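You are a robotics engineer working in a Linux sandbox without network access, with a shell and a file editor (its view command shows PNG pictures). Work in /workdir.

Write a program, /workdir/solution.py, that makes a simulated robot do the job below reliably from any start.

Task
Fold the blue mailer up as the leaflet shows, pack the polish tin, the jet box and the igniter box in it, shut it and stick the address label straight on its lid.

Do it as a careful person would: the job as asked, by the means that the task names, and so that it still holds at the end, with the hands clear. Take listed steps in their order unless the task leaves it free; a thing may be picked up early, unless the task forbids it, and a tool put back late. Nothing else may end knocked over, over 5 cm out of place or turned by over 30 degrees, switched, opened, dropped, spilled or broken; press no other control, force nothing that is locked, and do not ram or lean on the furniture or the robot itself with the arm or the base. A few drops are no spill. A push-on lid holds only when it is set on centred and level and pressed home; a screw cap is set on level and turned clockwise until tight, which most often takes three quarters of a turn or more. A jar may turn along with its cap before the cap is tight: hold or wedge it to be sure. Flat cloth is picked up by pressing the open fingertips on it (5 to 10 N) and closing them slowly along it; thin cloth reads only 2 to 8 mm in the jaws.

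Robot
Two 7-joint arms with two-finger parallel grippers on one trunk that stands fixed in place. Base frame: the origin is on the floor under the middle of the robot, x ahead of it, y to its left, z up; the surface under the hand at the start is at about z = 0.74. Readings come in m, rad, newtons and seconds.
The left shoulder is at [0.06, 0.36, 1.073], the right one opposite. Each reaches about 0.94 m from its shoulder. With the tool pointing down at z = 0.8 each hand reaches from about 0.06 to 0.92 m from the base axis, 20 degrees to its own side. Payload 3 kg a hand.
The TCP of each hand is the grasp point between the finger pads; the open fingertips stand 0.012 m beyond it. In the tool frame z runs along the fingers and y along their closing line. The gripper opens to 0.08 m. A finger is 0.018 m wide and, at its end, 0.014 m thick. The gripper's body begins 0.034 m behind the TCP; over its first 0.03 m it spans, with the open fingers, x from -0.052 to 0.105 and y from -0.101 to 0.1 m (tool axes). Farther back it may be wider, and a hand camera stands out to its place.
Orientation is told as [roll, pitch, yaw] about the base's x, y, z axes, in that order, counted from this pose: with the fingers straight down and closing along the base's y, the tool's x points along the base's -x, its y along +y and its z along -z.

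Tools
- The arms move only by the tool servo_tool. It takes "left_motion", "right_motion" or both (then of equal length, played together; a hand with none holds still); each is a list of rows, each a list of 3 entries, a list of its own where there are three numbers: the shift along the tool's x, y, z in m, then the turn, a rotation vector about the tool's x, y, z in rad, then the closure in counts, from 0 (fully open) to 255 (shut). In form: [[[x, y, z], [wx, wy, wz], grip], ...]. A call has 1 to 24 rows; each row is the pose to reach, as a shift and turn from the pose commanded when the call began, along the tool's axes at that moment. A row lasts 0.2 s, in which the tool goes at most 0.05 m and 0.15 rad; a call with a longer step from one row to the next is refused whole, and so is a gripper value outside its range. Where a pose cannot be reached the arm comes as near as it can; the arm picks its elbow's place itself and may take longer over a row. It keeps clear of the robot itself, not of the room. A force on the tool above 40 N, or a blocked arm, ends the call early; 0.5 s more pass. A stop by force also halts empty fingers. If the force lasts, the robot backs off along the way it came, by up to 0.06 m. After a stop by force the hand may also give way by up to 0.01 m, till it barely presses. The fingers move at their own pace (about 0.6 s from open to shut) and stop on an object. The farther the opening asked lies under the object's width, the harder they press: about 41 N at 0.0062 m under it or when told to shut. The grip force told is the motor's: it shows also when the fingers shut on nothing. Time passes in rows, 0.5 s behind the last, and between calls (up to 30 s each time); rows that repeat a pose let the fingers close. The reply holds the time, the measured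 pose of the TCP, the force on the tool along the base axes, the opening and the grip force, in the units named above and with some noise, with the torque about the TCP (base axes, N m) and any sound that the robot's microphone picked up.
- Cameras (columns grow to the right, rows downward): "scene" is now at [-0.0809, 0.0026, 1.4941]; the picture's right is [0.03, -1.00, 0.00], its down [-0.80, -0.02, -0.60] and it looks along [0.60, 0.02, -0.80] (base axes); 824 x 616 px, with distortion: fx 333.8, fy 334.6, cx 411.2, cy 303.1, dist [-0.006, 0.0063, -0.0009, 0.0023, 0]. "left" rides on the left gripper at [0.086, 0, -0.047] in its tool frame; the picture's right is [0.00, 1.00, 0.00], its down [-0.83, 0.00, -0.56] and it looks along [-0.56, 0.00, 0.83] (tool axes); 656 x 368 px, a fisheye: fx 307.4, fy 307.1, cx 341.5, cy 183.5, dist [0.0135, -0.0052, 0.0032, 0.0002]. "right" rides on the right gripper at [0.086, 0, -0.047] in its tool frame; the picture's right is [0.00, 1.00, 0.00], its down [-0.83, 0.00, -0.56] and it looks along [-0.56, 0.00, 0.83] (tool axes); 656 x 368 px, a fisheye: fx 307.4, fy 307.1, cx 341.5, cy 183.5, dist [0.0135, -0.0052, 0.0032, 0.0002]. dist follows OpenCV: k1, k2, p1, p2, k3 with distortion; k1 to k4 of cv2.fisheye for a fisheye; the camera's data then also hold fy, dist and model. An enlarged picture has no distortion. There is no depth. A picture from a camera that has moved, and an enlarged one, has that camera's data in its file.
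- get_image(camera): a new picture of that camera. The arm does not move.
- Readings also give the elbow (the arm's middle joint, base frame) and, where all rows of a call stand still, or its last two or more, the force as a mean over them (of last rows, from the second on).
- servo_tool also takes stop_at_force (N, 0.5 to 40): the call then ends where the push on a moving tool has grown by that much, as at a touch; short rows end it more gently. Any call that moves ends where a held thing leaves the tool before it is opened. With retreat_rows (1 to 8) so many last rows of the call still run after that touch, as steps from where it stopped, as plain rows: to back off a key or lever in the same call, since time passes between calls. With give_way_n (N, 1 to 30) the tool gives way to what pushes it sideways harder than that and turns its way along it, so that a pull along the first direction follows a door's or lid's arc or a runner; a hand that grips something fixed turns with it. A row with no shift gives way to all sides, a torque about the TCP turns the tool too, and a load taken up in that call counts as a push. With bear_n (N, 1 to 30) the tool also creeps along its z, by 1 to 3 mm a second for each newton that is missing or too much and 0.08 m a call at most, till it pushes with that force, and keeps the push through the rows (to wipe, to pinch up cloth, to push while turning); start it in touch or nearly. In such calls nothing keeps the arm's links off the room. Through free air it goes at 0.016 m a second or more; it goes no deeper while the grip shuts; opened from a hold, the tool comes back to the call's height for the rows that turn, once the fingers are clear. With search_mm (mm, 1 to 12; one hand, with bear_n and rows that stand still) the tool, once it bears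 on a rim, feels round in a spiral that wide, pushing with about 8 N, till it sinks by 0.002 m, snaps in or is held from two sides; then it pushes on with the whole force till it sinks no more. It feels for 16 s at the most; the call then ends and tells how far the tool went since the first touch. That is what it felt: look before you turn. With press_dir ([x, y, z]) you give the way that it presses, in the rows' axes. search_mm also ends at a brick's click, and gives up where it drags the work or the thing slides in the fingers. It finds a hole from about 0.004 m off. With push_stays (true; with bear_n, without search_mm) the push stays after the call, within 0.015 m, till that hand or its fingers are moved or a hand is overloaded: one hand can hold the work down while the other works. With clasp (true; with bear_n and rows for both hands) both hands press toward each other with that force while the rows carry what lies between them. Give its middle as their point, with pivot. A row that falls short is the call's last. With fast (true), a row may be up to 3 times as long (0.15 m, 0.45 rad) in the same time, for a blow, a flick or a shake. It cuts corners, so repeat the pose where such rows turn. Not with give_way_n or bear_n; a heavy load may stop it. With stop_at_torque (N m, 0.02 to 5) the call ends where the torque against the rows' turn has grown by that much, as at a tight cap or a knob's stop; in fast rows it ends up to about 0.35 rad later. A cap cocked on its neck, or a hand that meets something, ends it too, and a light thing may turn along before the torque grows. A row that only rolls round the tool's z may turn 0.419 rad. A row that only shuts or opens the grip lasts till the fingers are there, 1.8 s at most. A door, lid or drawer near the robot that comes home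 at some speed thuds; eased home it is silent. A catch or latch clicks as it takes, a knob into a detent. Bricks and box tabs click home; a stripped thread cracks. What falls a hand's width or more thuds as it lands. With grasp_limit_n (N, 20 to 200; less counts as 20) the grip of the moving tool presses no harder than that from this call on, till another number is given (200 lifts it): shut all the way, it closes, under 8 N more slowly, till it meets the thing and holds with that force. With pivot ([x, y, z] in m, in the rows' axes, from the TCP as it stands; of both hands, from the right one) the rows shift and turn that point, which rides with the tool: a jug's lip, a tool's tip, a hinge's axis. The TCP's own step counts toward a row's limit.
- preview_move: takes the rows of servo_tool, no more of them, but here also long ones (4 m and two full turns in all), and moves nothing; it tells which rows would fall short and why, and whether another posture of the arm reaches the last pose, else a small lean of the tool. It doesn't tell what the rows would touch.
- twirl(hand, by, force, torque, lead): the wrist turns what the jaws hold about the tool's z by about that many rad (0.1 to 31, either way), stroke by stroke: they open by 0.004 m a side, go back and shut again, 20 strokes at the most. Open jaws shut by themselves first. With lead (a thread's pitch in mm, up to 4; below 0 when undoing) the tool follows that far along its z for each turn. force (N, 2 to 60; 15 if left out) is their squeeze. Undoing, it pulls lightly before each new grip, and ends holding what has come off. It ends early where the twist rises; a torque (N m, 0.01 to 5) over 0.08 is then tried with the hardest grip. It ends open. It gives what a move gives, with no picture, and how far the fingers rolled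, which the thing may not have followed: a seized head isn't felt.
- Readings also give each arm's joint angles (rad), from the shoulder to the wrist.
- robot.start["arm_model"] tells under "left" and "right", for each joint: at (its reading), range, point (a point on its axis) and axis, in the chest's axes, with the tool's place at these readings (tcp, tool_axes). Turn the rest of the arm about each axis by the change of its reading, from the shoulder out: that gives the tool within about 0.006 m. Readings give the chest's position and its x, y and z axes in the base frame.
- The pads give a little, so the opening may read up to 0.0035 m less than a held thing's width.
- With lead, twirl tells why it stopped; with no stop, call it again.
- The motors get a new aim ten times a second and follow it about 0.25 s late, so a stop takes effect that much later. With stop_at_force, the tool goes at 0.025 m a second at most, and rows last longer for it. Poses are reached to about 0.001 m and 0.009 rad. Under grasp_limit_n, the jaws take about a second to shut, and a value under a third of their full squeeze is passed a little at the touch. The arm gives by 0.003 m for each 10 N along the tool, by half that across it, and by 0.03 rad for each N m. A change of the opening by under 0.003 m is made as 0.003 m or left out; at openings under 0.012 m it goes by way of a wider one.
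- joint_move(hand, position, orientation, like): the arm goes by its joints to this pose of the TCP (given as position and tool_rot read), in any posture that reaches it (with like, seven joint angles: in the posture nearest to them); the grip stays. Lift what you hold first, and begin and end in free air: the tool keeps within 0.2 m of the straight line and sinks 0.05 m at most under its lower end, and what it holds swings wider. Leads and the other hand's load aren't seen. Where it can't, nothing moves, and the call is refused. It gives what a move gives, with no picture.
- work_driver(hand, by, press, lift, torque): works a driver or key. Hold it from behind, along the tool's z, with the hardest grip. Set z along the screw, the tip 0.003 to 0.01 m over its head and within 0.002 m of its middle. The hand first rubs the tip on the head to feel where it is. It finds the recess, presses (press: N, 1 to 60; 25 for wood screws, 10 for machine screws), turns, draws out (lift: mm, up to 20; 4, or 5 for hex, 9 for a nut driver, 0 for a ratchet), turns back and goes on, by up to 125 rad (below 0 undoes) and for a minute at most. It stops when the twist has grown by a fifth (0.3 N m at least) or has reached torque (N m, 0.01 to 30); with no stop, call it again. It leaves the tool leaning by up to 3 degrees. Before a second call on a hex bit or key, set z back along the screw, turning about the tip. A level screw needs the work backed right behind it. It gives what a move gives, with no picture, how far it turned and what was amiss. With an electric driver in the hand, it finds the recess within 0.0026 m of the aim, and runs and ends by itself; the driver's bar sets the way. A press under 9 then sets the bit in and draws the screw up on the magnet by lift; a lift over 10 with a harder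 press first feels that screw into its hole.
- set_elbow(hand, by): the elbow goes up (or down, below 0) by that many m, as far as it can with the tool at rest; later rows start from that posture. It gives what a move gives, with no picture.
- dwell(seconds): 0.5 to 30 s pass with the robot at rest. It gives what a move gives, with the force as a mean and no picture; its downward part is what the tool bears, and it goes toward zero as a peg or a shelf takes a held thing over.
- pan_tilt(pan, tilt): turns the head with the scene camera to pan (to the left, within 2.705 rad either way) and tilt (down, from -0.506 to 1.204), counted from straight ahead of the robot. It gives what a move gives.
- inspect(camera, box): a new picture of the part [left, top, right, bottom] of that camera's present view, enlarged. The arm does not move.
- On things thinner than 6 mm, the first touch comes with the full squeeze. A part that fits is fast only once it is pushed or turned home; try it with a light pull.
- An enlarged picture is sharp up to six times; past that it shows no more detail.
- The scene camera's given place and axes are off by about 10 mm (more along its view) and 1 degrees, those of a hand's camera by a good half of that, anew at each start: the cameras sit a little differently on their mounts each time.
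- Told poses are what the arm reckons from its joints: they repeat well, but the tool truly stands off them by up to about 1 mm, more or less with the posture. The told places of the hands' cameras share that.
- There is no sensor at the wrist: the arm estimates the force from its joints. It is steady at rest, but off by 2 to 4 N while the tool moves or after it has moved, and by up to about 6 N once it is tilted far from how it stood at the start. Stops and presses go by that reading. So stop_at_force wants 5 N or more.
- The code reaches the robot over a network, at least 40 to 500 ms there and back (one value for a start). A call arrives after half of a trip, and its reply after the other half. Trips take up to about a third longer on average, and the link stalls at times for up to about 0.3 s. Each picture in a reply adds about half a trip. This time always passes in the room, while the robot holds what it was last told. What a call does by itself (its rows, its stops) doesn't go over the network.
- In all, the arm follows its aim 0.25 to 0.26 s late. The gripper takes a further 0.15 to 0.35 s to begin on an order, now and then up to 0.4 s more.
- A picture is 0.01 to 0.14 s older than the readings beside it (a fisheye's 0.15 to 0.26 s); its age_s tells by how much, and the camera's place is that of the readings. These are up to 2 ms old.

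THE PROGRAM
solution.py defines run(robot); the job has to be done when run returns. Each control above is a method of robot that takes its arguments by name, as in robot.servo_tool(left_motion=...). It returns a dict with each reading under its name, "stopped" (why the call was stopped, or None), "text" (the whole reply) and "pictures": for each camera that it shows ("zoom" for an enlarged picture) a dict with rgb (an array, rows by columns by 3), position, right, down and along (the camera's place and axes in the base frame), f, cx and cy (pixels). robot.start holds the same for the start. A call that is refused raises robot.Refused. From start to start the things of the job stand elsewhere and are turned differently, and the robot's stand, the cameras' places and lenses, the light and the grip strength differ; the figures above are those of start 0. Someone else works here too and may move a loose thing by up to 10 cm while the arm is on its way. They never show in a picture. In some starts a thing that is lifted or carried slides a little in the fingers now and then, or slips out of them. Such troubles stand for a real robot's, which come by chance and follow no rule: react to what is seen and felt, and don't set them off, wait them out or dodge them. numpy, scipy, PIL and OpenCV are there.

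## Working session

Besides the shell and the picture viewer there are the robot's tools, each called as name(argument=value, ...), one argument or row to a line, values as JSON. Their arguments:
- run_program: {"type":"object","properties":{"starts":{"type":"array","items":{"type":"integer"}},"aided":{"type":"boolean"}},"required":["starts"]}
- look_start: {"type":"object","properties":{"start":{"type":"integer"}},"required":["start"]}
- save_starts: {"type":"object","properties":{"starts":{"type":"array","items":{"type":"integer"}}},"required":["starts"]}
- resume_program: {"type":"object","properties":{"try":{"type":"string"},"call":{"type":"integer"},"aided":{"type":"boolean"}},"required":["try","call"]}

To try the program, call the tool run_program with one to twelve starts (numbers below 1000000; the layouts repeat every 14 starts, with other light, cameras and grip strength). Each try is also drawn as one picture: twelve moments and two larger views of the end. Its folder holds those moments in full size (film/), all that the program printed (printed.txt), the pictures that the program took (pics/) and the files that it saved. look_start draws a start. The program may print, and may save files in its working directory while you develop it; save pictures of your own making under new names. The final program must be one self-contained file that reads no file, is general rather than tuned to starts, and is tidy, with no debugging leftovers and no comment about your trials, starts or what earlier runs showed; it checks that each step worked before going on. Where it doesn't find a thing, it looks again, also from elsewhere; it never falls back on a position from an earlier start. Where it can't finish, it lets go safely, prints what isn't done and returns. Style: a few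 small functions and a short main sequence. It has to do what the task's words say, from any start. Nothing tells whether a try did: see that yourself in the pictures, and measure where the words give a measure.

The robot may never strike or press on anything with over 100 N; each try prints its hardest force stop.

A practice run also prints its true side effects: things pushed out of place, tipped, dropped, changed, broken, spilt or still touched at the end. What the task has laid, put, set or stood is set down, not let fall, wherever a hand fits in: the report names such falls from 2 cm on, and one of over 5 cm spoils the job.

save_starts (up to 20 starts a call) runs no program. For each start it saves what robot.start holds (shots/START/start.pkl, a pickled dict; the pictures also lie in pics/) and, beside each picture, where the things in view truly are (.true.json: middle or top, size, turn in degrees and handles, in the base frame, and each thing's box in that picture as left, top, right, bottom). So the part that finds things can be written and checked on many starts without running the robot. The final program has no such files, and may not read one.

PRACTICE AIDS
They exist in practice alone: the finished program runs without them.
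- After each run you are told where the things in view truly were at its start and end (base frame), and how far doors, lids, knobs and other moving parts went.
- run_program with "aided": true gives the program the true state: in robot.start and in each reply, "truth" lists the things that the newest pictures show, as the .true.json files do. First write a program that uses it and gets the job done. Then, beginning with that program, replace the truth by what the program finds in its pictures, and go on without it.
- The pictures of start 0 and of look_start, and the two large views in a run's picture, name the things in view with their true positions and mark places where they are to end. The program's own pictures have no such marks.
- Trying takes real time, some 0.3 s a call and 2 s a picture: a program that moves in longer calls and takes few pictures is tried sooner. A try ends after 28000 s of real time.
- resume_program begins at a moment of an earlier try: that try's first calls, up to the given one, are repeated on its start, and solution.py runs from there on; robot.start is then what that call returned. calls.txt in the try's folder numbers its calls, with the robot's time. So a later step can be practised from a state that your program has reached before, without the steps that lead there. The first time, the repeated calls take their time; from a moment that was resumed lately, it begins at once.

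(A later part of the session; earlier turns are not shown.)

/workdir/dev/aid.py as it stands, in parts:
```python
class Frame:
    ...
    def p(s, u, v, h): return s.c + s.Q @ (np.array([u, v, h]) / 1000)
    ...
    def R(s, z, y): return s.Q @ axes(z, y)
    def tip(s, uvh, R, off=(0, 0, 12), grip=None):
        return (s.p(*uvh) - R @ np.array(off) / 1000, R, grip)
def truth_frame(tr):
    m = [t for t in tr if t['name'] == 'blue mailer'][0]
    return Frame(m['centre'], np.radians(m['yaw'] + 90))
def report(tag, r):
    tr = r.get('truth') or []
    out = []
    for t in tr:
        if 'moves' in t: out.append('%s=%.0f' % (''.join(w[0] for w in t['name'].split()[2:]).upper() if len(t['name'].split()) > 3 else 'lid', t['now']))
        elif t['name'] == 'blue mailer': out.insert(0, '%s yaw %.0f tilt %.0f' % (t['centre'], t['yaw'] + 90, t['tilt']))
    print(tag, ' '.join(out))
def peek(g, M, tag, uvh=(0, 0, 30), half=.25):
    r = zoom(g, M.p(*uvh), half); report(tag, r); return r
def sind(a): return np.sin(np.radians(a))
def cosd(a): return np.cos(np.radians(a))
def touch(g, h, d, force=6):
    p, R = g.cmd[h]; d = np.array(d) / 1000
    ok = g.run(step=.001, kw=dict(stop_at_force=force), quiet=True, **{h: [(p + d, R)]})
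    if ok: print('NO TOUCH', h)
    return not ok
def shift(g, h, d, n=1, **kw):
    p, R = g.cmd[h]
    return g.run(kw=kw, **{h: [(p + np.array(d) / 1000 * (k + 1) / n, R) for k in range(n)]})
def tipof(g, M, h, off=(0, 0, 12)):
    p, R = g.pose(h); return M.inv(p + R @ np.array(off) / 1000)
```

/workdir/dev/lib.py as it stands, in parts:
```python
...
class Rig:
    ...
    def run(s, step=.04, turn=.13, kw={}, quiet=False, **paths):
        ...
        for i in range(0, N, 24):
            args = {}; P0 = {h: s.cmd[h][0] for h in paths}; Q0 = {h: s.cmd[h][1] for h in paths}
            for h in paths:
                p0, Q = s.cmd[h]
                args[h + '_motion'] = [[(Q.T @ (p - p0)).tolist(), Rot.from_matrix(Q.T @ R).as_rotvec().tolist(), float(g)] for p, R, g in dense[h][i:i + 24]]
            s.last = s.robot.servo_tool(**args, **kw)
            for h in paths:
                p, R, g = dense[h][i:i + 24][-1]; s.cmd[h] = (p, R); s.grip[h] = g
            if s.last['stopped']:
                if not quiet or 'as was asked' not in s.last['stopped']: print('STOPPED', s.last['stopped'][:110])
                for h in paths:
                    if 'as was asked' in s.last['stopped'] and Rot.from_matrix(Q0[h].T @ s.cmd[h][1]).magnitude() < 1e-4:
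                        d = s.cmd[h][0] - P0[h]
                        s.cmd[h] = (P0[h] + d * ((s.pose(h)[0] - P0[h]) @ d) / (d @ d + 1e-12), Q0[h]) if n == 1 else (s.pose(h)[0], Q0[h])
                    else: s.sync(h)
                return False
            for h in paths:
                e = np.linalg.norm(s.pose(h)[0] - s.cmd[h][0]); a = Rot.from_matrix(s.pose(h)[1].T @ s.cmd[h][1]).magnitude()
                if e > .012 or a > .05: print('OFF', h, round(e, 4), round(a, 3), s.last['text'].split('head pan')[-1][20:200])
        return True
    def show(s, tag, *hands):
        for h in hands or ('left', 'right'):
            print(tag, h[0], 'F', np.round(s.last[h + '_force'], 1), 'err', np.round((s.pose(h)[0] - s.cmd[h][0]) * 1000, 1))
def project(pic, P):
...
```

```bash
cd /workdir; cat > dev/top.py <<'E'
import sys,pickle,json,numpy as np,cv2
sys.path.insert(0,'dev'); from lib import project
out=[]
for s in range(14):
    d=pickle.load(open(f'shots/{s}/start.pkl','rb')); p=d['pictures']['scene']
    S=330
    x,y=np.mgrid[1.15:0.0:-1/S,0.75:-0.75:-1/S]
    q=project(p,np.stack([x,y,0*x+.74],-1))
    im=cv2.remap(p['rgb'][...,::-1].copy(),q[...,0].astype('f4'),q[...,1].astype('f4'),cv2.INTER_LINEAR)
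    for xx in np.arange(.2,1.1,.2): cv2.line(im,(0,int((1.15-xx)*S)),(12,int((1.15-xx)*S)),(0,255,255)); cv2.putText(im,'%.1f'%xx,(14,int((1.15-xx)*S)+4),0,.35,(0,255,255))
    cv2.putText(im,str(s),(5,15),0,.6,(255,255,255)); out.append(im)
out+= [out[0]*0]*2
cv2.imwrite('a.png',np.vstack([np.hstack(out[i:i+4]) for i in range(0,16,4)]))
E
python3 dev/top.py
```

```text
(no output)
```

View /workdir/a.png

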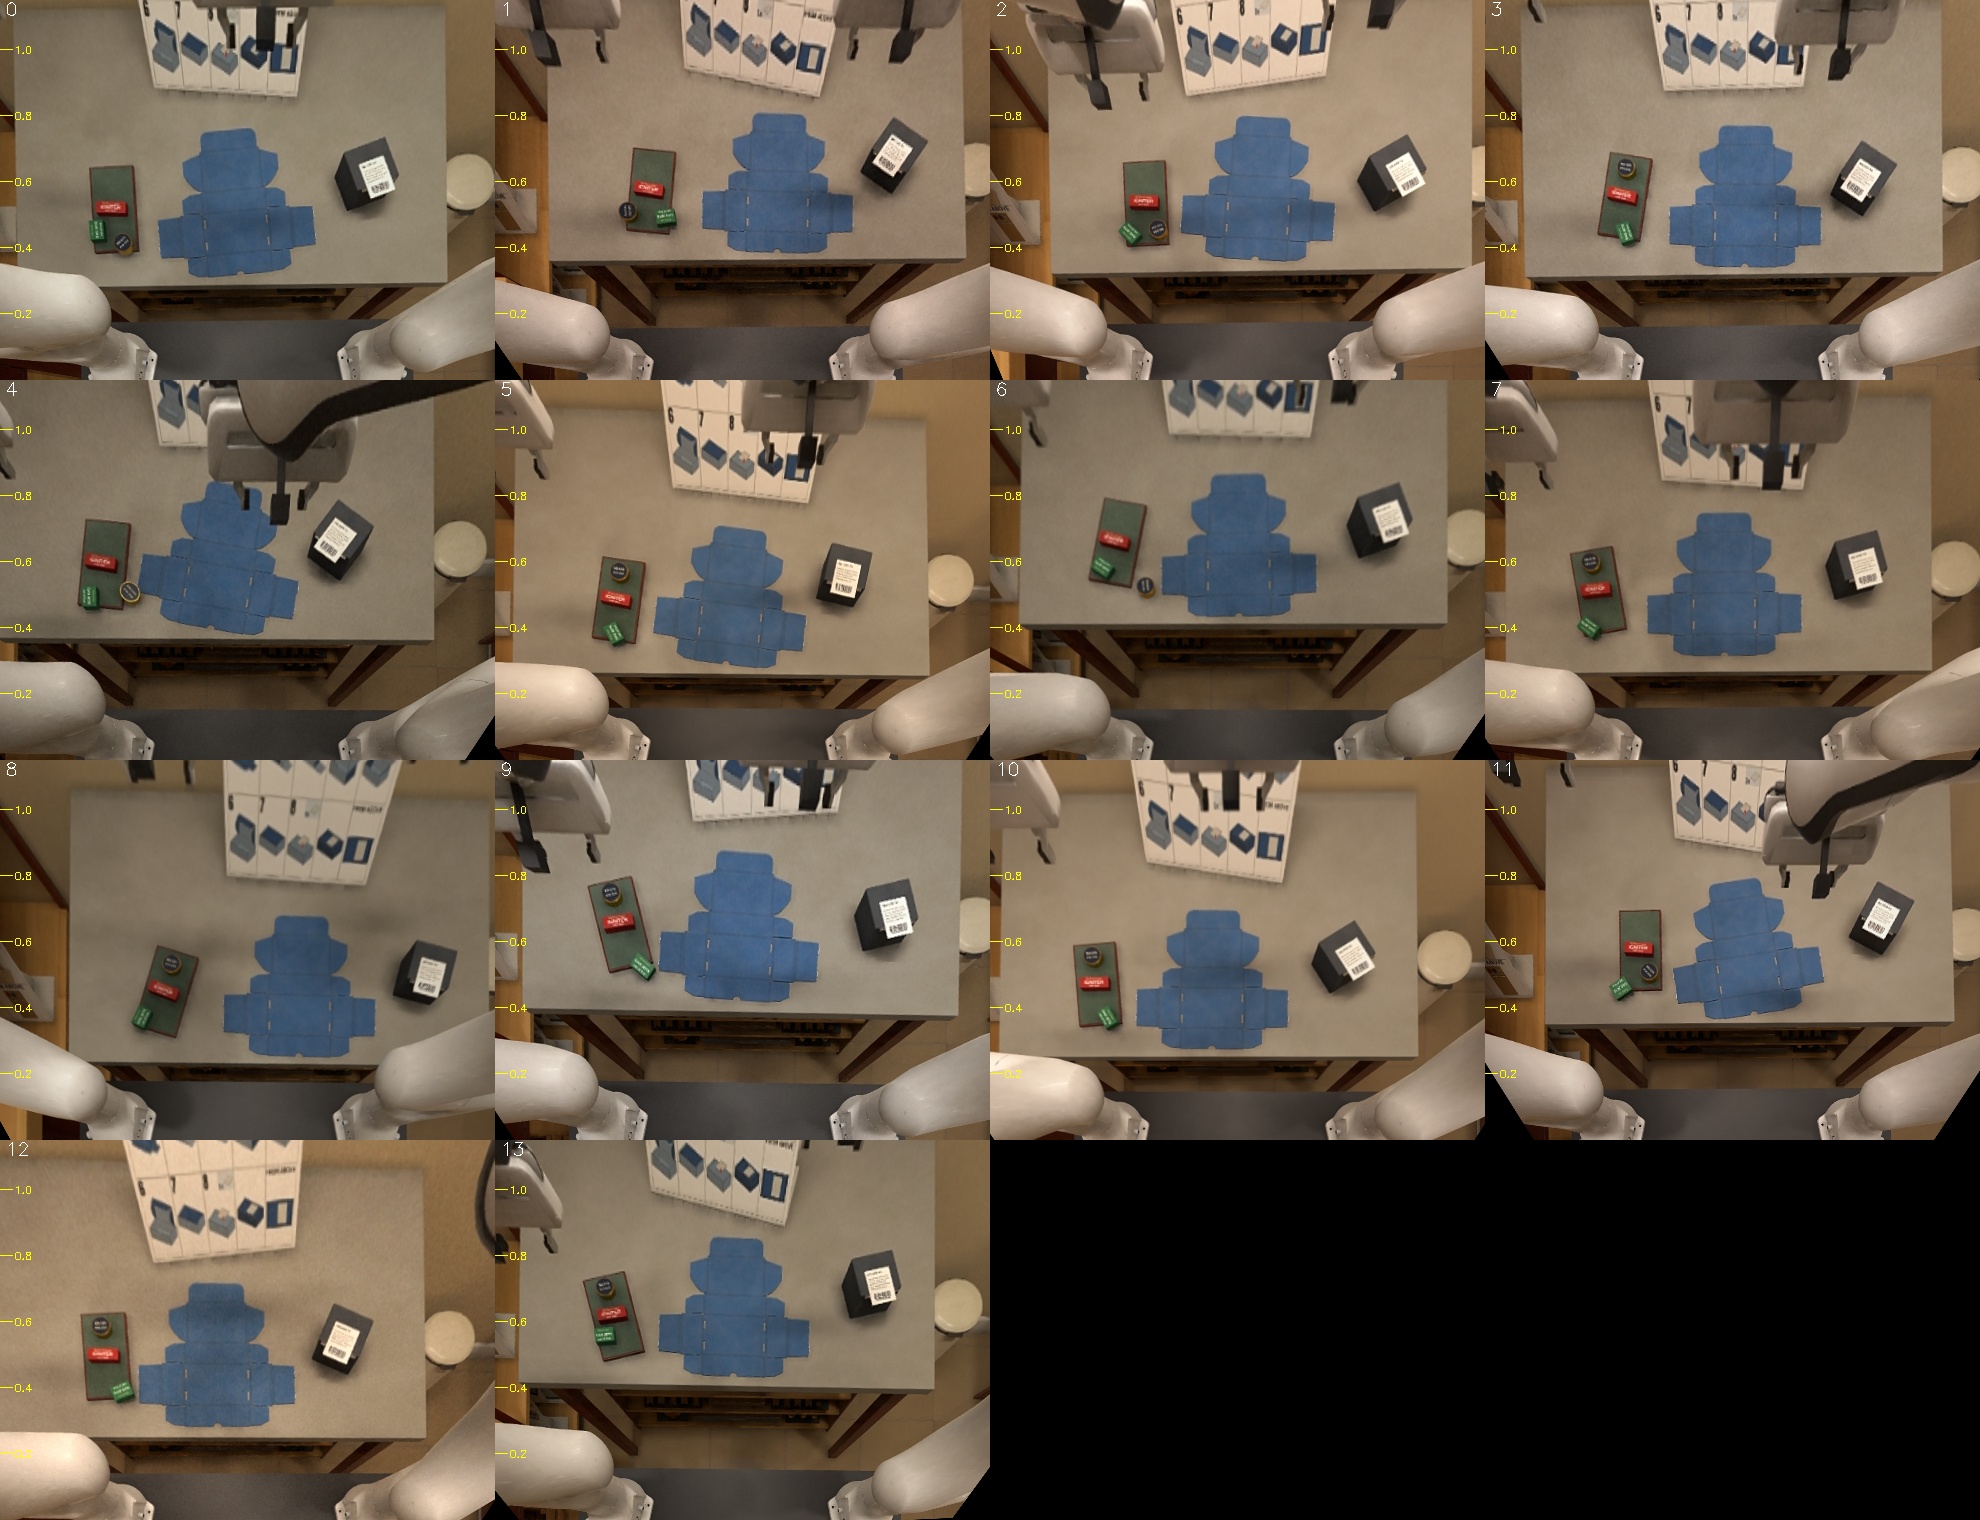

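```bash
cd /workdir; cat > dev/e3.py <<'E'
def mean(g, tag, h='right'):
    g.last = g.robot.dwell(seconds=.5); g.show(tag, h)
def run(robot):
    g = Rig(robot); M = truth_frame(robot.start['truth'])
    RL = M.R([0, -sind(35), -cosd(35)], [-1, 0, 0])
    g.run(left=[M.tip((0, 120, 200), RL, grip=0)], right=[M.tip((-135, -100, 250), M.R([sind(30), 0, -cosd(30)], [0, -1, 0]), grip=255)]) if 0 else g.run(left=[M.tip((0, 120, 200), RL, grip=0)], right=[([.35, -.2, 1.05], None, 255)])
    g.run(left=[M.tip((8, 70, 14), RL)])
    touch(g, 'left', (0, 0, -15)); h = tipof(g, M, 'left')[2]
    shift(g, 'left', (0, 0, -3), 2); g.show('press', 'left')
    M = Frame(M.c + [-.055, 0, 0], 0)
    RL = M.R([0, -sind(35), -cosd(35)], [-1, 0, 0])
    g.run(step=.006, left=[M.tip((8, 70, h - 3), RL)]); g.show('drag', 'left')
    peek(g, M, 'dragged', (-90, 0, 0), .15)
E
./mk dev/aid.py dev/e3.py
```

```text
(no output)
```

run_program(
  starts=[0],
  aided=true,
)

```text
start 0: the program ran to its end; ended at 11 s after 6 calls; force stops 0; side effects: kit box is still touched; kit box front is still touched; picture: runs/014_start0/film.png
truly, at the start (base frame, m): blue mailer middle [0.424, 0.026, 0.741], turned -85.0 degrees; polish tin middle [0.383, 0.353, 0.757], turned -48.0 degrees; blue mailer inside top [0.428, 0.027, 0.743], turned -85.0 degrees; jet box middle [0.42, 0.427, 0.757], turned 4.0 degrees; igniter box middle [0.484, 0.385, 0.757], turned -91.0 degrees; address label middle [0.516, -0.352, 0.815], turned -70.0 degrees; spares board middle [0.492, 0.386, 0.744], turned -87.0 degrees; blue mailer back wall middle [0.517, 0.034, 0.741], turned to -0.0 degrees (shut 90.0, open 0.0); blue mailer right back ear middle [0.526, -0.088, 0.741],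 turned to 0.0 degrees (shut 90.0, open 0.0); blue mailer right outer wall middle [0.435, -0.103, 0.741], turned to 0.0 degrees (shut 90.0, open 0.0); blue mailer right wall top middle [0.438, -0.138, 0.741], turned to 0.0 degrees (shut 90.0, open 0.0); blue mailer right lid wing middle [0.618, -0.069, 0.741], turned to 0.0 degrees (shut 90.0, open 0.0); blue mailer lid middle [0.608, 0.041, 0.741], turned to -0.0 degrees (shut 90.0, open 0.0); blue mailer right inner wall middle [0.44, -0.172, 0.741], turned to 0.0 degrees (shut 90.0, open 0.0); blue mailer front wall middle [0.332, 0.019, 0.741], turned to 0.0 degrees (shut 90.0, open 0.0); blue mailer right front ear middle [0.343, -0.103, 0.741], turned to -0.0 degrees (shut 90.0, open 0.0)
truly, at the end (base frame, m): blue mailer middle [0.403, 0.026, 0.741], turned -85.0 degrees; polish tin middle [0.383, 0.353, 0.757], turned -48.0 degrees; blue mailer inside top [0.407, 0.026, 0.743], turned -85.0 degrees; jet box middle [0.42, 0.427, 0.757], turned 4.0 degrees; igniter box middle [0.484, 0.385, 0.757], turned -91.0 degrees; address label middle [0.516, -0.352, 0.815], turned -70.0 degrees; blue mailer left outer wall middle [0.392, 0.155, 0.742], turned to 0.0 degrees (shut 90.0, open 0.0); blue mailer left front ear middle [0.302, 0.14, 0.742], turned to 0.0 degrees (shut 90.0, open 0.0); blue mailer left wall top middle [0.39, 0.19, 0.742], turned to -0.0 degrees (shut 90.0, open 0.0); blue mailer front wall middle [0.31, 0.018, 0.742], turned to 0.1 degrees (shut 90.0, open 0.0); blue mailer left back ear middle [0.484, 0.155, 0.742], turned to 0.0 degrees (shut 90.0, open 0.0); blue mailer left inner wall middle [0.387, 0.224, 0.742], turned to -0.0 degrees (shut 90.0, open 0.0); blue mailer back wall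 middle [0.496, 0.033, 0.742], turned to -0.0 degrees (shut 90.0, open 0.0); blue mailer left lid wing middle [0.579, 0.151, 0.742], turned to 0.0 degrees (shut 90.0, open 0.0); blue mailer right outer wall middle [0.413, -0.104, 0.742], turned to -0.0 degrees (shut 90.0, open 0.0); blue mailer right front ear middle [0.321, -0.104, 0.742], turned to -0.0 degrees (shut 90.0, open 0.0)
truly, parts that move: blue mailer back wall turns from 90 (shut) to 0 (open) degrees: -0 at the start, -0 to -0 on the way, -0 at the end; blue mailer right back ear turns from 90 (shut) to 0 (open) degrees: 0 at the start, 0 to 0 on the way, 0 at the end; blue mailer right outer wall turns from 90 (shut) to 0 (open) degrees: 0 at the start, 0 to 0 on the way, -0 at the end; blue mailer right wall top turns from 90 (shut) to 0 (open) degrees: 0 at the start, 0 to 0 on the way, 0 at the end; blue mailer right lid wing turns from 90 (shut) to 0 (open) degrees: 0 at the start, 0 to 0 on the way, 0 at the end; blue mailer lid turns from 90 (shut) to 0 (open) degrees: -0 at the start, -0 to -0 on the way, 0 at the end; blue mailer right inner wall turns from 90 (shut) to 0 (open) degrees: 0 at the start, 0 to 0 on the way, 0 at the end; blue mailer front wall turns from 90 (shut) to 0 (open) degrees: 0 at the start, 0 to 0.1 on the way, 0.1 at the end
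press l F [-3.1  1.2  7.9] err [-0.4  0.8  2.8]
drag l F [ 3.1 -1.2  8.8] err [1.8 1.1 2.8]
dragged [0.403, 0.026, 0.741] yaw 5 tilt 0 LOW=0 LFE=0 LWT=-0 FW=0 LBE=0 LIW=-0 BW=-0 LLW=0 ROW=-0 RFE=-0
```

```bash
cd /workdir; ./mont last 'pics/*zoom.png' 1 700; cat runs/014*/calls.txt
```

```text
runs/014_start0 1 (700, 520)
1 3.5 s servo_tool
2 5.0 s servo_tool
3 7.4 s servo_tool
4 8.3 s servo_tool
5 10.7 s servo_tool
6 10.8 s inspect
```

View /workdir/a.png

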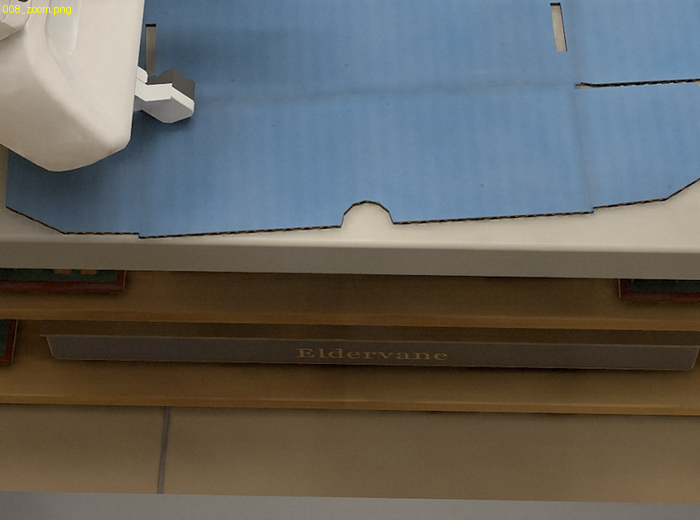

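```bash
cd /workdir; cat > dev/e3.py <<'E'
def mean(g, tag, h='right'):
    g.last = g.robot.dwell(seconds=.5); g.show(tag, h)
def run(robot):
    g = Rig(robot); M = truth_frame(robot.start['truth'])
    RV = M.R([0, 0, -1], [0, 1, 0]); off = (9, 0, 12)
    g.run(left=[M.tip((310, 0, 150), RV, off, 0)], right=[([.35, -.25, 1.05], None, 255)])
    g.run(left=[M.tip((310, 0, 8), RV, off)])
    touch(g, 'left', (0, 0, -15)); h = tipof(g, M, 'left')[2] + .5
    M = Frame(M.c + [-.058, 0, 0], 0); RV = M.R([0, 0, -1], [0, 1, 0])
    g.run(step=.008, left=[M.tip((300, 0, h), RV, off)]); g.show('drag', 'left')
    g.run(left=[M.tip((305, 0, 100), RV, off)])
    RL = M.R([0, -sind(35), -cosd(35)], [-1, 0, 0])
    RR = M.R([sind(35), 0, -cosd(35)], [0, -1, 0]); off = (9, 0, 12)
    g.run(left=[M.tip((0, 120, 150), RL)], right=[M.tip((-140, -60, 200), M.R([0, 0, -1], [-1, 0, 0]))])
    r = peek(g, M, 'dragged', (-90, 0, 0), .15); M = truth_frame(r['truth'])
    g.run(left=[M.tip((8, 70, 14), RL)], right=[M.tip((-140, -40, 100), RR, off)])
    touch(g, 'left', (0, 0, -15))
    shift(g, 'left', (0, 0, -5), 3); g.show('press', 'left')
    g.run(right=[M.tip((-140, -40, -5), RR, off)]); print(g.last['right_joint angles'])
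    g.run(step=.003, right=[M.tip((-126, -40, -8), RR, off), M.tip((-115, -40, -8), RR, off)]); mean(g, 'under')
    for h in (-2, 2, 6, 12, 20):
        g.run(step=.002, right=[M.tip((-113 + max(h, 0) / 3, -40, h), RR, off)]); mean(g, h)
    report(20, robot.get_image(camera='left'))
E
./mk dev/aid.py dev/e3.py
```

```text
(no output)
```

run_program(
  starts=[0],
  aided=true,
)

```text
start 0: the program ran to its end; ended at 37 s after 24 calls; force stops 0; side effects: kit box is still touched; kit box back is still touched; picture: runs/015_start0/film.png
truly, at the start (base frame, m): blue mailer middle [0.424, 0.026, 0.741], turned -85.0 degrees; polish tin middle [0.383, 0.353, 0.757], turned -48.0 degrees; blue mailer inside top [0.428, 0.027, 0.743], turned -85.0 degrees; jet box middle [0.42, 0.427, 0.757], turned 4.0 degrees; igniter box middle [0.484, 0.385, 0.757], turned -91.0 degrees; address label middle [0.516, -0.352, 0.815], turned -70.0 degrees; spares board middle [0.492, 0.386, 0.744], turned -87.0 degrees; blue mailer back wall middle [0.517, 0.034, 0.741], turned to -0.0 degrees (shut 90.0, open 0.0); blue mailer right back ear middle [0.526, -0.088, 0.741], turned to 0.0 degrees (shut 90.0, open 0.0); blue mailer right outer wall middle [0.435, -0.103, 0.741], turned to 0.0 degrees (shut 90.0, open 0.0); blue mailer right wall top middle [0.438, -0.138, 0.741], turned to 0.0 degrees (shut 90.0, open 0.0); blue mailer right lid wing middle [0.618, -0.069, 0.741], turned to 0.0 degrees (shut 90.0, open 0.0); blue mailer lid middle [0.608, 0.041, 0.741], turned to -0.0 degrees (shut 90.0, open 0.0); blue mailer right inner wall middle [0.44, -0.172, 0.741], turned to 0.0 degrees (shut 90.0, open 0.0); blue mailer front wall middle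 [0.332, 0.019, 0.741], turned to 0.0 degrees (shut 90.0, open 0.0); blue mailer right front ear middle [0.343, -0.103, 0.741], turned to -0.0 degrees (shut 90.0, open 0.0)
truly, at the end (base frame, m): blue mailer middle [0.364, 0.03, 0.741], turned -90.0 degrees; polish tin middle [0.383, 0.353, 0.757], turned -48.0 degrees; blue mailer inside top [0.368, 0.03, 0.743], turned -90.0 degrees; jet box middle [0.42, 0.427, 0.757], turned 4.0 degrees; igniter box middle [0.484, 0.385, 0.757], turned -91.0 degrees; address label middle [0.516, -0.352, 0.815], turned -70.0 degrees; blue mailer left outer wall middle [0.363, 0.16, 0.741], turned to 0.0 degrees (shut 90.0, open 0.0); blue mailer front wall middle [0.271, 0.029, 0.742], turned to 0.0 degrees (shut 90.0, open 0.0); blue mailer left wall top middle [0.363, 0.195, 0.742], turned to 0.0 degrees (shut 90.0, open 0.0); blue mailer left back ear middle [0.455, 0.153, 0.742], turned to 0.0 degrees (shut 90.0, open 0.0); blue mailer right front ear middle [0.273, -0.093, 0.742], turned to 0.0 degrees (shut 90.0, open 0.0); blue mailer left front ear middle [0.272, 0.152, 0.742], turned to 0.0 degrees (shut 90.0, open 0.0); blue mailer back wall middle [0.457, 0.03, 0.741], turned to 0.0 degrees (shut 90.0, open 0.0); blue mailer left inner wall middle [0.363, 0.229, 0.742], turned to -0.0 degrees (shut 90.0, open 0.0); blue mailer right outer wall middle [0.365, -0.1, 0.742], turned to 0.0 degrees (shut 90.0, open 0.0); blue mailer left lid wing middle [0.549, 0.141, 0.742], turned to 0.0 degrees (shut 90.0, open 0.0)
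truly, parts that move: blue mailer back wall turns from 90 (shut) to 0 (open) degrees: -0 at the start, -0 to -0 on the way, 0 at the end; blue mailer right back ear turns from 90 (shut) to 0 (open) degrees: 0 at the start, 0 to 0 on the way, 0 at the end; blue mailer right outer wall turns from 90 (shut) to 0 (open) degrees: 0 at the start, 0 to 0 on the way, 0 at the end; blue mailer right wall top turns from 90 (shut) to 0 (open) degrees: 0 at the start, 0 to 0 on the way, 0 at the end; blue mailer right lid wing turns from 90 (shut) to 0 (open) degrees: 0 at the start, 0 to 0 on the way, 0 at the end; blue mailer lid turns from 90 (shut) to 0 (open) degrees: -0 at the start, -0 to 0.1 on the way, 0.1 at the end; blue mailer right inner wall turns from 90 (shut) to 0 (open) degrees: 0 at the start, 0 to 0 on the way, 0 at the end; blue mailer front wall turns from 90 (shut) to 0 (open) degrees: 0 at the start, 0 to 0 on the way, 0 at the end
drag l F [ 0.8 -0.6 -0.6] err [-0.3  0.6 -0.2]
dragged [0.364, 0.03, 0.742] yaw 0 tilt 0 LOW=-0 LWT=0 LIW=0 LBE=0 LFE=0 BW=0 FW=0 RFE=0 LLW=0 ROW=-0
press l F [-3.3 -1.9 16. ] err [0.2 0.1 4.7]
[1.028, 0.445, 0.237, 2.567, -1.696, 0.684, -0.258]
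OFF right 0.0162 0.006 7]
under r F [-0.6 -1.4 -1.5] err [-16.2   1.    0.5]
OFF right 0.0167 0.006 7]
-2 r F [-0.1 -0.6 -3.9] err [-16.7   0.9   1. ]
OFF right 0.0165 0.006 7]
2 r F [-0.5 -1.  -3.9] err [-16.5   0.7   0.2]
OFF right 0.016 0.006 7]
6 r F [-0.3 -1.  -2.7] err [-16.    0.4   0.7]
OFF right 0.0165 0.006 7]
12 r F [-0.5 -1.1 -3.3] err [-16.4   0.4   0.3]
OFF right 0.0162 0.006 7]
20 r F [ 0.6 -1.4 -3. ] err [-16.1   0.9   0.7]
20 [0.364, 0.03, 0.741] yaw 0 tilt 0 LOW=0 FW=0 LWT=0 LBE=0 RFE=0 LFE=0 BW=0 LIW=-0 ROW=0 LLW=0
```

```bash
cd /workdir; python3 - <<'E'
s=open('dev/lib.py').read()
s=s.replace("""            if s.last['stopped']:
""","""            more = s.last['text'].split('head pan')[-1].split('\\n')[1:]
            if more and not s.last['stopped']: print('NOTE', ' | '.join(more)[:400])
            if s.last['stopped']:
""").replace(""", s.last['text'].split('head pan')[-1][20:200])""",")")
open('dev/lib.py','w').write(s)
E
./mk dev/aid.py dev/e3.py; cat runs/015*/calls.txt | tr '\n' ';'; sed -i 's/    g.run(right=\[M.tip((-140, -40, -5), RR, off)\]);/    g.show(1); g.run(right=[M.tip((-140, -40, -5), RR, off)]); print(g.last["text"]); return;/' dev/e3.py; ./mk dev/aid.py dev/e3.py
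```

```text
1 3.0 s servo_tool;2 4.3 s servo_tool;3 7.5 s servo_tool;4 10.0 s servo_tool;5 11.2 s servo_tool;6 14.4 s servo_tool;7 14.4 s inspect;8 17.6 s servo_tool;9 19.9 s servo_tool;10 21.0 s servo_tool;11 22.2 s servo_tool;12 23.7 s servo_tool;13 24.8 s dwell;14 26.1 s servo_tool;15 27.2 s dwell;16 28.4 s servo_tool;17 29.4 s dwell;18 30.6 s servo_tool;19 31.6 s dwell;20 33.0 s servo_tool;21 34.1 s dwell;22 35.6 s servo_tool;23 36.7 s dwell;24 36.8 s get_image;
```

run_program(
  starts=[0],
  aided=true,
)

```text
start 0: the program ran to its end; ended at 22 s after 11 calls; force stops 0; side effects: kit box is still touched; kit box back is still touched; picture: runs/016_start0/film.png
truly, at the start (base frame, m): blue mailer middle [0.424, 0.026, 0.741], turned -85.0 degrees; polish tin middle [0.383, 0.353, 0.757], turned -48.0 degrees; blue mailer inside top [0.428, 0.027, 0.743], turned -85.0 degrees; jet box middle [0.42, 0.427, 0.757], turned 4.0 degrees; igniter box middle [0.484, 0.385, 0.757], turned -91.0 degrees; address label middle [0.516, -0.352, 0.815], turned -70.0 degrees; spares board middle [0.492, 0.386, 0.744], turned -87.0 degrees; blue mailer back wall middle [0.517, 0.034, 0.741], turned to -0.0 degrees (shut 90.0, open 0.0); blue mailer right back ear middle [0.526, -0.088, 0.741], turned to 0.0 degrees (shut 90.0, open 0.0); blue mailer right outer wall middle [0.435, -0.103, 0.741], turned to 0.0 degrees (shut 90.0, open 0.0); blue mailer right wall top middle [0.438, -0.138, 0.741], turned to 0.0 degrees (shut 90.0, open 0.0); blue mailer right lid wing middle [0.618, -0.069, 0.741], turned to 0.0 degrees (shut 90.0, open 0.0); blue mailer lid middle [0.608, 0.041, 0.741], turned to -0.0 degrees (shut 90.0, open 0.0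); blue mailer right inner wall middle [0.44, -0.172, 0.741], turned to 0.0 degrees (shut 90.0, open 0.0); blue mailer front wall middle [0.332, 0.019, 0.741], turned to 0.0 degrees (shut 90.0, open 0.0); blue mailer right front ear middle [0.343, -0.103, 0.741], turned to -0.0 degrees (shut 90.0, open 0.0)
truly, at the end (base frame, m): blue mailer middle [0.364, 0.03, 0.741], turned -90.0 degrees; polish tin middle [0.383, 0.353, 0.757], turned -48.0 degrees; blue mailer inside top [0.368, 0.03, 0.743], turned -90.0 degrees; jet box middle [0.42, 0.427, 0.757], turned 4.0 degrees; igniter box middle [0.484, 0.385, 0.757], turned -91.0 degrees; address label middle [0.516, -0.352, 0.815], turned -70.0 degrees; blue mailer left outer wall middle [0.364, 0.16, 0.741], turned to 0.0 degrees (shut 90.0, open 0.0); blue mailer front wall middle [0.271, 0.03, 0.741], turned to -0.0 degrees (shut 90.0, open 0.0); blue mailer left wall top middle [0.364, 0.195, 0.742], turned to 0.0 degrees (shut 90.0, open 0.0); blue mailer left back ear middle [0.455, 0.153, 0.742], turned to 0.0 degrees (shut 90.0, open 0.0); blue mailer right front ear middle [0.273, -0.092, 0.742], turned to 0.0 degrees (shut 90.0, open 0.0); blue mailer left front ear middle [0.272, 0.153, 0.741], turned to 0.0 degrees (shut 90.0, open 0.0); blue mailer back wall middle [0.457, 0.031, 0.741], turned to 0.0 degrees (shut 90.0, open 0.0); blue mailer left inner wall middle [0.364, 0.23, 0.742], turned to 0.0 degrees (shut 90.0, open 0.0); blue mailer right outer wall middle [0.365, -0.1, 0.742], turned to -0.0 degrees (shut 90.0, open 0.0); blue mailer left lid wing middle [0.549, 0.141, 0.742], turned to 0.0 degrees (shut 90.0, open 0.0)
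truly, parts that move: blue mailer back wall turns from 90 (shut) to 0 (open) degrees: -0 at the start, -0 to -0 on the way, 0 at the end; blue mailer right back ear turns from 90 (shut) to 0 (open) degrees: 0 at the start, 0 to 0 on the way, 0 at the end; blue mailer right outer wall turns from 90 (shut) to 0 (open) degrees: 0 at the start, 0 to 0 on the way, -0 at the end; blue mailer right wall top turns from 90 (shut) to 0 (open) degrees: 0 at the start, 0 to 0 on the way, 0 at the end; blue mailer right lid wing turns from 90 (shut) to 0 (open) degrees: 0 at the start, 0 to 0 on the way, 0 at the end; blue mailer lid turns from 90 (shut) to 0 (open) degrees: -0 at the start, -0 to 0.1 on the way, 0.1 at the end; blue mailer right inner wall turns from 90 (shut) to 0 (open) degrees: 0 at the start, 0 to 0 on the way, 0 at the end; blue mailer front wall turns from 90 (shut) to 0 (open) degrees: 0 at the start, 0 to 0 on the way, -0 at the end
drag l F [ 0.7 -0.8  0.3] err [-0.1  0.3 -0.5]
dragged [0.364, 0.03, 0.742] yaw 0 tilt 0 LOW=-0 LWT=0 LIW=0 LBE=0 LFE=0 BW=0 FW=-0 RFE=0 LLW=0 ROW=0
press l F [-3.8 -1.4 15.9] err [0.2 0.2 4.7]
1 l F [-3.8 -1.4 15.9] err [0.2 0.2 4.7]
1 r F [-0.7 -0.8 -1.3] err [0.1 0.2 0.2]
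t: 22.2
left_position: [0.3722, 0.1071, 0.7579]
left_tool_rot: [0.0, 0.614, 1.571]
left_force: [-4.6, -1.9, 17.0]
left_moment: [0.26, -0.16, -0.22]
left_opening: 0.08
left_grip_force: 0.0
left_joint angles: [0.176, 0.422, 0.419, 2.548, 1.906, 0.374, 0.237]
left_elbow: [0.2491, 0.2918, 1.3299]
right_position: [0.2102, -0.009, 0.7398]
right_tool_rot: [-0.005, 0.613, 3.137]
right_force: [0.1, -0.9, -1.2]
right_moment: [0.08, -0.48, 0.11]
right_opening: 0.0
right_grip_force: 20.6
right_joint angles: [1.021, 0.442, 0.239, 2.571, -1.7, 0.679, -0.26]
right_elbow: [0.1521, -0.1729, 1.3249]
right joints allow a turn about the tool's z of: [0.175, -0.175]
chest position: [-0.0004, -0.0, 1.0731]
chest axes: [[1.0, 0.0, 0.0004], [0.0, 1.0, 0.0], [-0.0004, 0.0, 1.0]]
head pan, tilt: [0.031, 0.927]
```

```bash
cd /workdir; cat > dev/e4.py <<'E'
def run(robot):
    g = Rig(robot); M = Frame([.364, .03], 0)
    RR = M.R([sind(35), 0, -cosd(35)], [0, -1, 0]); off = (9, 0, 12)
    print(robot.preview_move(right_motion=[[(RR.T @ [.025, 0, -.003]).tolist(), [0, 0, 0], 255]])['text'])
    print(robot.preview_move(right_motion=[[(RR.T @ [0, -.04, 0]).tolist(), [0, 0, 0], 255], [(RR.T @ [.025, -.04, -.003]).tolist(), [0, 0, 0], 255]])['text'])
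    g.run(step=.003, right=[M.tip((-126, -40, -8), RR, off), M.tip((-115, -40, -8), RR, off)]); print(g.last['text'])
    peek(g, M, 'x', (-60, 0, 50), .25)
E
./mk dev/aid.py dev/e4.py
```

```text
(no output)
```

resume_program(
  try="016_start0",
  call=11,
  aided=true,
)

```text
start 0: the program ran to its end; ended at 27 s after 5 calls; force stops 0; side effects: kit box is still touched; kit box front is still touched; kit box back is still touched; picture: runs/017_start0/film.png
truly, at the start (base frame, m): blue mailer middle [0.424, 0.026, 0.741], turned -85.0 degrees; polish tin middle [0.383, 0.353, 0.757], turned -48.0 degrees; blue mailer inside top [0.428, 0.027, 0.743], turned -85.0 degrees; jet box middle [0.42, 0.427, 0.757], turned 4.0 degrees; igniter box middle [0.484, 0.385, 0.757], turned -91.0 degrees; address label middle [0.516, -0.352, 0.815], turned -70.0 degrees; spares board middle [0.492, 0.386, 0.744], turned -87.0 degrees; blue mailer back wall middle [0.517, 0.034, 0.741], turned to -0.0 degrees (shut 90.0, open 0.0); blue mailer right back ear middle [0.526, -0.088, 0.741], turned to 0.0 degrees (shut 90.0, open 0.0); blue mailer right outer wall middle [0.435, -0.103, 0.741], turned to 0.0 degrees (shut 90.0, open 0.0); blue mailer right wall top middle [0.438, -0.138, 0.741], turned to 0.0 degrees (shut 90.0, open 0.0); blue mailer right lid wing middle [0.618, -0.069, 0.741], turned to 0.0 degrees (shut 90.0, open 0.0); blue mailer lid middle [0.608, 0.041, 0.741], turned to -0.0 degrees (shut 90.0, open 0.0); blue mailer right inner wall middle [0.44, -0.172, 0.741], turned to 0.0 degrees (shut 90.0, open 0.0); blue mailer front wall middle [0.332, 0.019, 0.741], turned to 0.0 degrees (shut 90.0, open 0.0); blue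 mailer right front ear middle [0.343, -0.103, 0.741], turned to -0.0 degrees (shut 90.0, open 0.0)
truly, at the end (base frame, m): blue mailer middle [0.365, 0.03, 0.741], turned -90.0 degrees; polish tin middle [0.383, 0.353, 0.757], turned -48.0 degrees; blue mailer inside top [0.369, 0.03, 0.743], turned -90.0 degrees; jet box middle [0.42, 0.427, 0.757], turned 4.0 degrees; igniter box middle [0.484, 0.385, 0.757], turned -91.0 degrees; address label middle [0.516, -0.352, 0.815], turned -70.0 degrees; blue mailer left outer wall middle [0.364, 0.16, 0.741], turned to 0.0 degrees (shut 90.0, open 0.0); blue mailer front wall middle [0.272, 0.03, 0.742], turned to 1.5 degrees (shut 90.0, open 0.0); blue mailer left wall top middle [0.364, 0.195, 0.742], turned to 0.0 degrees (shut 90.0, open 0.0); blue mailer right front ear middle [0.274, -0.093, 0.742], turned to 0.0 degrees (shut 90.0, open 0.0); blue mailer left back ear middle [0.456, 0.153, 0.742], turned to 0.0 degrees (shut 90.0, open 0.0); blue mailer left front ear middle [0.272, 0.152, 0.742], turned to 0.0 degrees (shut 90.0, open 0.0); blue mailer back wall middle [0.458, 0.031, 0.741], turned to 0.0 degrees (shut 90.0, open 0.0); blue mailer left inner wall middle [0.363, 0.23, 0.742], turned to 0.0 degrees (shut 90.0, open 0.0); blue mailer right outer wall middle [0.365, -0.1, 0.742], turned to -0.0 degrees (shut 90.0, open 0.0); blue mailer left lid wing middle [0.549, 0.142, 0.742], turned to 0.0 degrees (shut 90.0, open 0.0)
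truly, parts that move: blue mailer back wall turns from 90 (shut) to 0 (open) degrees: -0 at the start, -0 to -0 on the way, 0 at the end; blue mailer right back ear turns from 90 (shut) to 0 (open) degrees: 0 at the start, 0 to 0 on the way, 0 at the end; blue mailer right outer wall turns from 90 (shut) to 0 (open) degrees: 0 at the start, 0 to 0 on the way, -0 at the end; blue mailer right wall top turns from 90 (shut) to 0 (open) degrees: 0 at the start, 0 to 0 on the way, 0 at the end; blue mailer right lid wing turns from 90 (shut) to 0 (open) degrees: 0 at the start, 0 to 0 on the way, 0 at the end; blue mailer lid turns from 90 (shut) to 0 (open) degrees: -0 at the start, -0 to 0.1 on the way, 0.1 at the end; blue mailer right inner wall turns from 90 (shut) to 0 (open) degrees: 0 at the start, 0 to 0 on the way, 0 at the end; blue mailer front wall turns from 90 (shut) to 0 (open) degrees: 0 at the start, 0 to 1.5 on the way, 1.5 at the end
every row is in reach
every row is in reach
t: 26.9
left_position: [0.3722, 0.1075, 0.7579]
left_tool_rot: [0.0, 0.614, 1.574]
left_force: [-2.9, -1.5, 15.1]
left_moment: [0.18, -0.11, -0.1]
left_opening: 0.08
left_grip_force: 0.0
left_joint angles: [0.176, 0.422, 0.419, 2.546, 1.909, 0.374, 0.236]
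left_elbow: [0.2489, 0.2919, 1.3301]
right_position: [0.233, -0.0099, 0.737]
right_tool_rot: [-0.007, 0.613, 3.138]
right_force: [-4.2, -2.5, -3.4]
right_moment: [0.16, -0.55, 0.16]
right_opening: 0.0
right_grip_force: 20.4
right_joint angles: [-0.246, 1.433, 1.171, 2.646, -2.262, 1.73, -0.691]
right_elbow: [0.386, -0.3639, 1.0849]
right joints allow a turn about the tool's z of: [0.349, -0.349]
chest position: [-0.0003, -0.0001, 1.0731]
chest axes: [[1.0, 0.0, 0.0003], [0.0, 1.0, 0.0001], [-0.0003, -0.0001, 1.0]]
head pan, tilt: [0.031, 0.927]
x [0.365, 0.03, 0.741] yaw 0 tilt 0 LOW=0 FW=2 LWT=0 RFE=0 LBE=0 LFE=0 BW=0 LIW=0 ROW=-0 LLW=0
```

```bash
cd /workdir; ./pr | head -8; ./mont last 'pics/*zoom.png' 1 700
```

```text
every row is in reach
every row is in reach
t: 26.9
left_position: [0.3722, 0.1075, 0.7579]
left_tool_rot: [0.0, 0.614, 1.574]
left_force: [-2.9, -1.5, 15.1]
left_moment: [0.18, -0.11, -0.1]
left_opening: 0.08
runs/017_start0 1 (700, 520)
```

View /workdir/a.png

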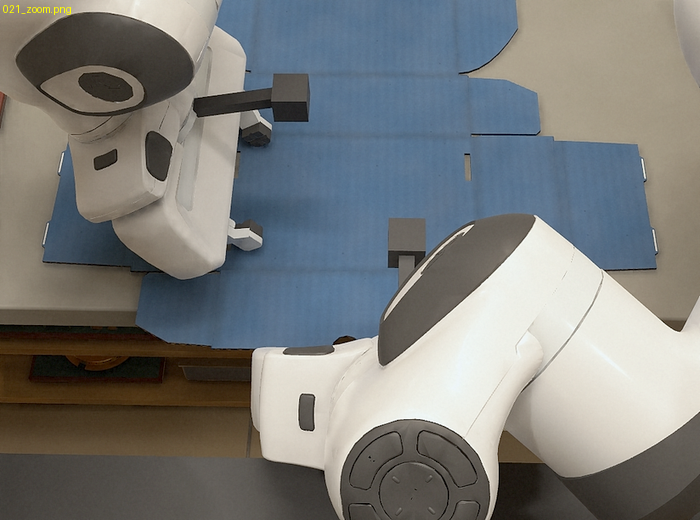

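```bash
cd /workdir; tail -6 runs/017*/calls.txt; cat > dev/e4.py <<'E'
def mean(g, tag, h='right'):
    g.last = g.robot.dwell(seconds=.5); g.show(tag, h)
def run(robot):
    g = Rig(robot); M = Frame([.365, .03], 0)
    RR = M.R([sind(35), 0, -cosd(35)], [0, -1, 0]); off = (9, 0, 12)
    def at(a, r=53): return M.tip((-61.5 - r * cosd(a) - 1.5 * sind(a), -40, 1.5 + r * sind(a) - 1.5 * cosd(a)), RR, off)
    look = lambda t: report(t, robot.get_image(camera='right'))
    for a in (0, 5, 10, 20):
        g.run(step=.002, right=[at(a)]); mean(g, a)
    look(20)
    g.run(step=.004, right=[at(10), at(0)]); mean(g, 0); look('rel')
    g.run(step=.004, right=[at(a) for a in (10, 20, 30, 40, 50)]); mean(g, 50); look(50)
    g.run(step=.004, right=[at(a) for a in (40, 30, 20, 10)]); mean(g, 10); look('rel')
E
./mk dev/aid.py dev/e4.py; python3 - <<'E'
s=open('/workdir/dev/aid.py').read()
s=s.replace("if 'moves' in t: out","if 'moves' in t and abs(t['now']) > .7: out")
open('/workdir/dev/aid.py','w').write(s)
E
./mk dev/aid.py dev/e4.py
```

```text
11 22.2 s servo_tool
12 22.3 s preview_move
13 22.3 s preview_move
14 26.9 s servo_tool
15 27.0 s get_image
16 27.1 s inspect
```

resume_program(
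  try="017_start0",
  call=14,
  aided=true,
)

```text
start 0: the program ran to its end; ended at 48 s after 18 calls; force stops 0; side effects: kit box is still touched; picture: runs/018_start0/film.png
truly, at the start (base frame, m): blue mailer middle [0.424, 0.026, 0.741], turned -85.0 degrees; polish tin middle [0.383, 0.353, 0.757], turned -48.0 degrees; blue mailer inside top [0.428, 0.027, 0.743], turned -85.0 degrees; jet box middle [0.42, 0.427, 0.757], turned 4.0 degrees; igniter box middle [0.484, 0.385, 0.757], turned -91.0 degrees; address label middle [0.516, -0.352, 0.815], turned -70.0 degrees; spares board middle [0.492, 0.386, 0.744], turned -87.0 degrees; blue mailer back wall middle [0.517, 0.034, 0.741], turned to -0.0 degrees (shut 90.0, open 0.0); blue mailer right back ear middle [0.526, -0.088, 0.741], turned to 0.0 degrees (shut 90.0, open 0.0); blue mailer right outer wall middle [0.435, -0.103, 0.741], turned to 0.0 degrees (shut 90.0, open 0.0); blue mailer right wall top middle [0.438, -0.138, 0.741], turned to 0.0 degrees (shut 90.0, open 0.0); blue mailer right lid wing middle [0.618, -0.069, 0.741], turned to 0.0 degrees (shut 90.0, open 0.0); blue mailer lid middle [0.608, 0.041, 0.741], turned to -0.0 degrees (shut 90.0, open 0.0); blue mailer right inner wall middle [0.44, -0.172, 0.741], turned to 0.0 degrees (shut 90.0, open 0.0); blue mailer front wall middle [0.332, 0.019, 0.741], turned to 0.0 degrees (shut 90.0, open 0.0); blue mailer right front ear middle [0.343, -0.103, 0.741], turned to -0.0 degrees (shut 90.0, open 0.0)
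truly, at the end (base frame, m): blue mailer middle [0.367, 0.031, 0.741], turned -89.0 degrees; polish tin middle [0.383, 0.353, 0.757], turned -48.0 degrees; blue mailer inside top [0.371, 0.031, 0.743], turned -89.0 degrees; jet box middle [0.42, 0.427, 0.757], turned 4.0 degrees; igniter box middle [0.484, 0.385, 0.757], turned -91.0 degrees; blue mailer front wall middle [0.276, 0.029, 0.753], turned to 22.6 degrees (shut 90.0, open 0.0); blue mailer left outer wall middle [0.365, 0.161, 0.742], turned to 0.8 degrees (shut 90.0, open 0.0); blue mailer left wall top middle [0.364, 0.195, 0.742], turned to 0.0 degrees (shut 90.0, open 0.0); blue mailer right front ear middle [0.279, -0.093, 0.753], turned to 0.0 degrees (shut 90.0, open 0.0); blue mailer left back ear middle [0.457, 0.154, 0.742], turned to 1.4 degrees (shut 90.0, open 0.0); blue mailer left front ear middle [0.276, 0.152, 0.753], turned to 0.2 degrees (shut 90.0, open 0.0); blue mailer back wall middle [0.46, 0.032, 0.741], turned to 0.0 degrees (shut 90.0, open 0.0); blue mailer left inner wall middle [0.364, 0.23, 0.743], turned to 0.0 degrees (shut 90.0, open 0.0); blue mailer right outer wall middle [0.368, -0.099, 0.742], turned to 0.0 degrees (shut 90.0, open 0.0); blue mailer right wall top middle [0.369, -0.134, 0.742], turned to 0.0 degrees (shut 90.0, open 0.0); blue mailer left lid wing middle [0.55, 0.144, 0.742], turned to 1.2 degrees (shut 90.0, open 0.0)
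truly, parts that move: blue mailer back wall turns from 90 (shut) to 0 (open) degrees: -0 at the start, -0 to -0 on the way, 0 at the end; blue mailer right back ear turns from 90 (shut) to 0 (open) degrees: 0 at the start, 0 to 0 on the way, 0 at the end; blue mailer right outer wall turns from 90 (shut) to 0 (open) degrees: 0 at the start, 0 to 0 on the way, 0 at the end; blue mailer right wall top turns from 90 (shut) to 0 (open) degrees: 0 at the start, 0 to 0 on the way, 0 at the end; blue mailer right lid wing turns from 90 (shut) to 0 (open) degrees: 0 at the start, 0 to 0 on the way, 0 at the end; blue mailer lid turns from 90 (shut) to 0 (open) degrees: -0 at the start, -0 to 0.1 on the way, 0.1 at the end; blue mailer right inner wall turns from 90 (shut) to 0 (open) degrees: 0 at the start, 0 to 0 on the way, 0 at the end; blue mailer front wall turns from 90 (shut) to 0 (open) degrees: 0 at the start, 0 to 48 on the way, 22.6 at the end
0 r F [-6.2 -3.  -5. ] err [-0.6 -0.6  0. ]
5 r F [-4.5 -3.1 -6. ] err [ 0.1 -0.6 -0.4]
10 r F [-3.8 -1.6 -5.9] err [ 0.2 -0.4 -1.1]
20 r F [-2.7 -1.1 -5.5] err [ 0.4 -0.3 -0.9]
20 [0.367, 0.031, 0.744] yaw 1 tilt 1 FW=22 LOW=2 LBE=2 LLW=1
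0 r F [-2.3 -1.6 -1.1] err [-0.   0.1  0.4]
rel [0.367, 0.031, 0.741] yaw 1 tilt 0 FW=9 LOW=1 LBE=1 LLW=1
50 r F [-2.4 -1.5 -5.5] err [ 1.5  0.  -1. ]
50 [0.367, 0.03, 0.743] yaw 1 tilt 1 FW=48 LOW=1 LBE=1 LLW=1
10 r F [ 0.6 -1.7  0.2] err [1.8 0.  0. ]
rel [0.367, 0.031, 0.741] yaw 1 tilt 0 FW=23 LOW=1 LBE=1 LLW=1
```

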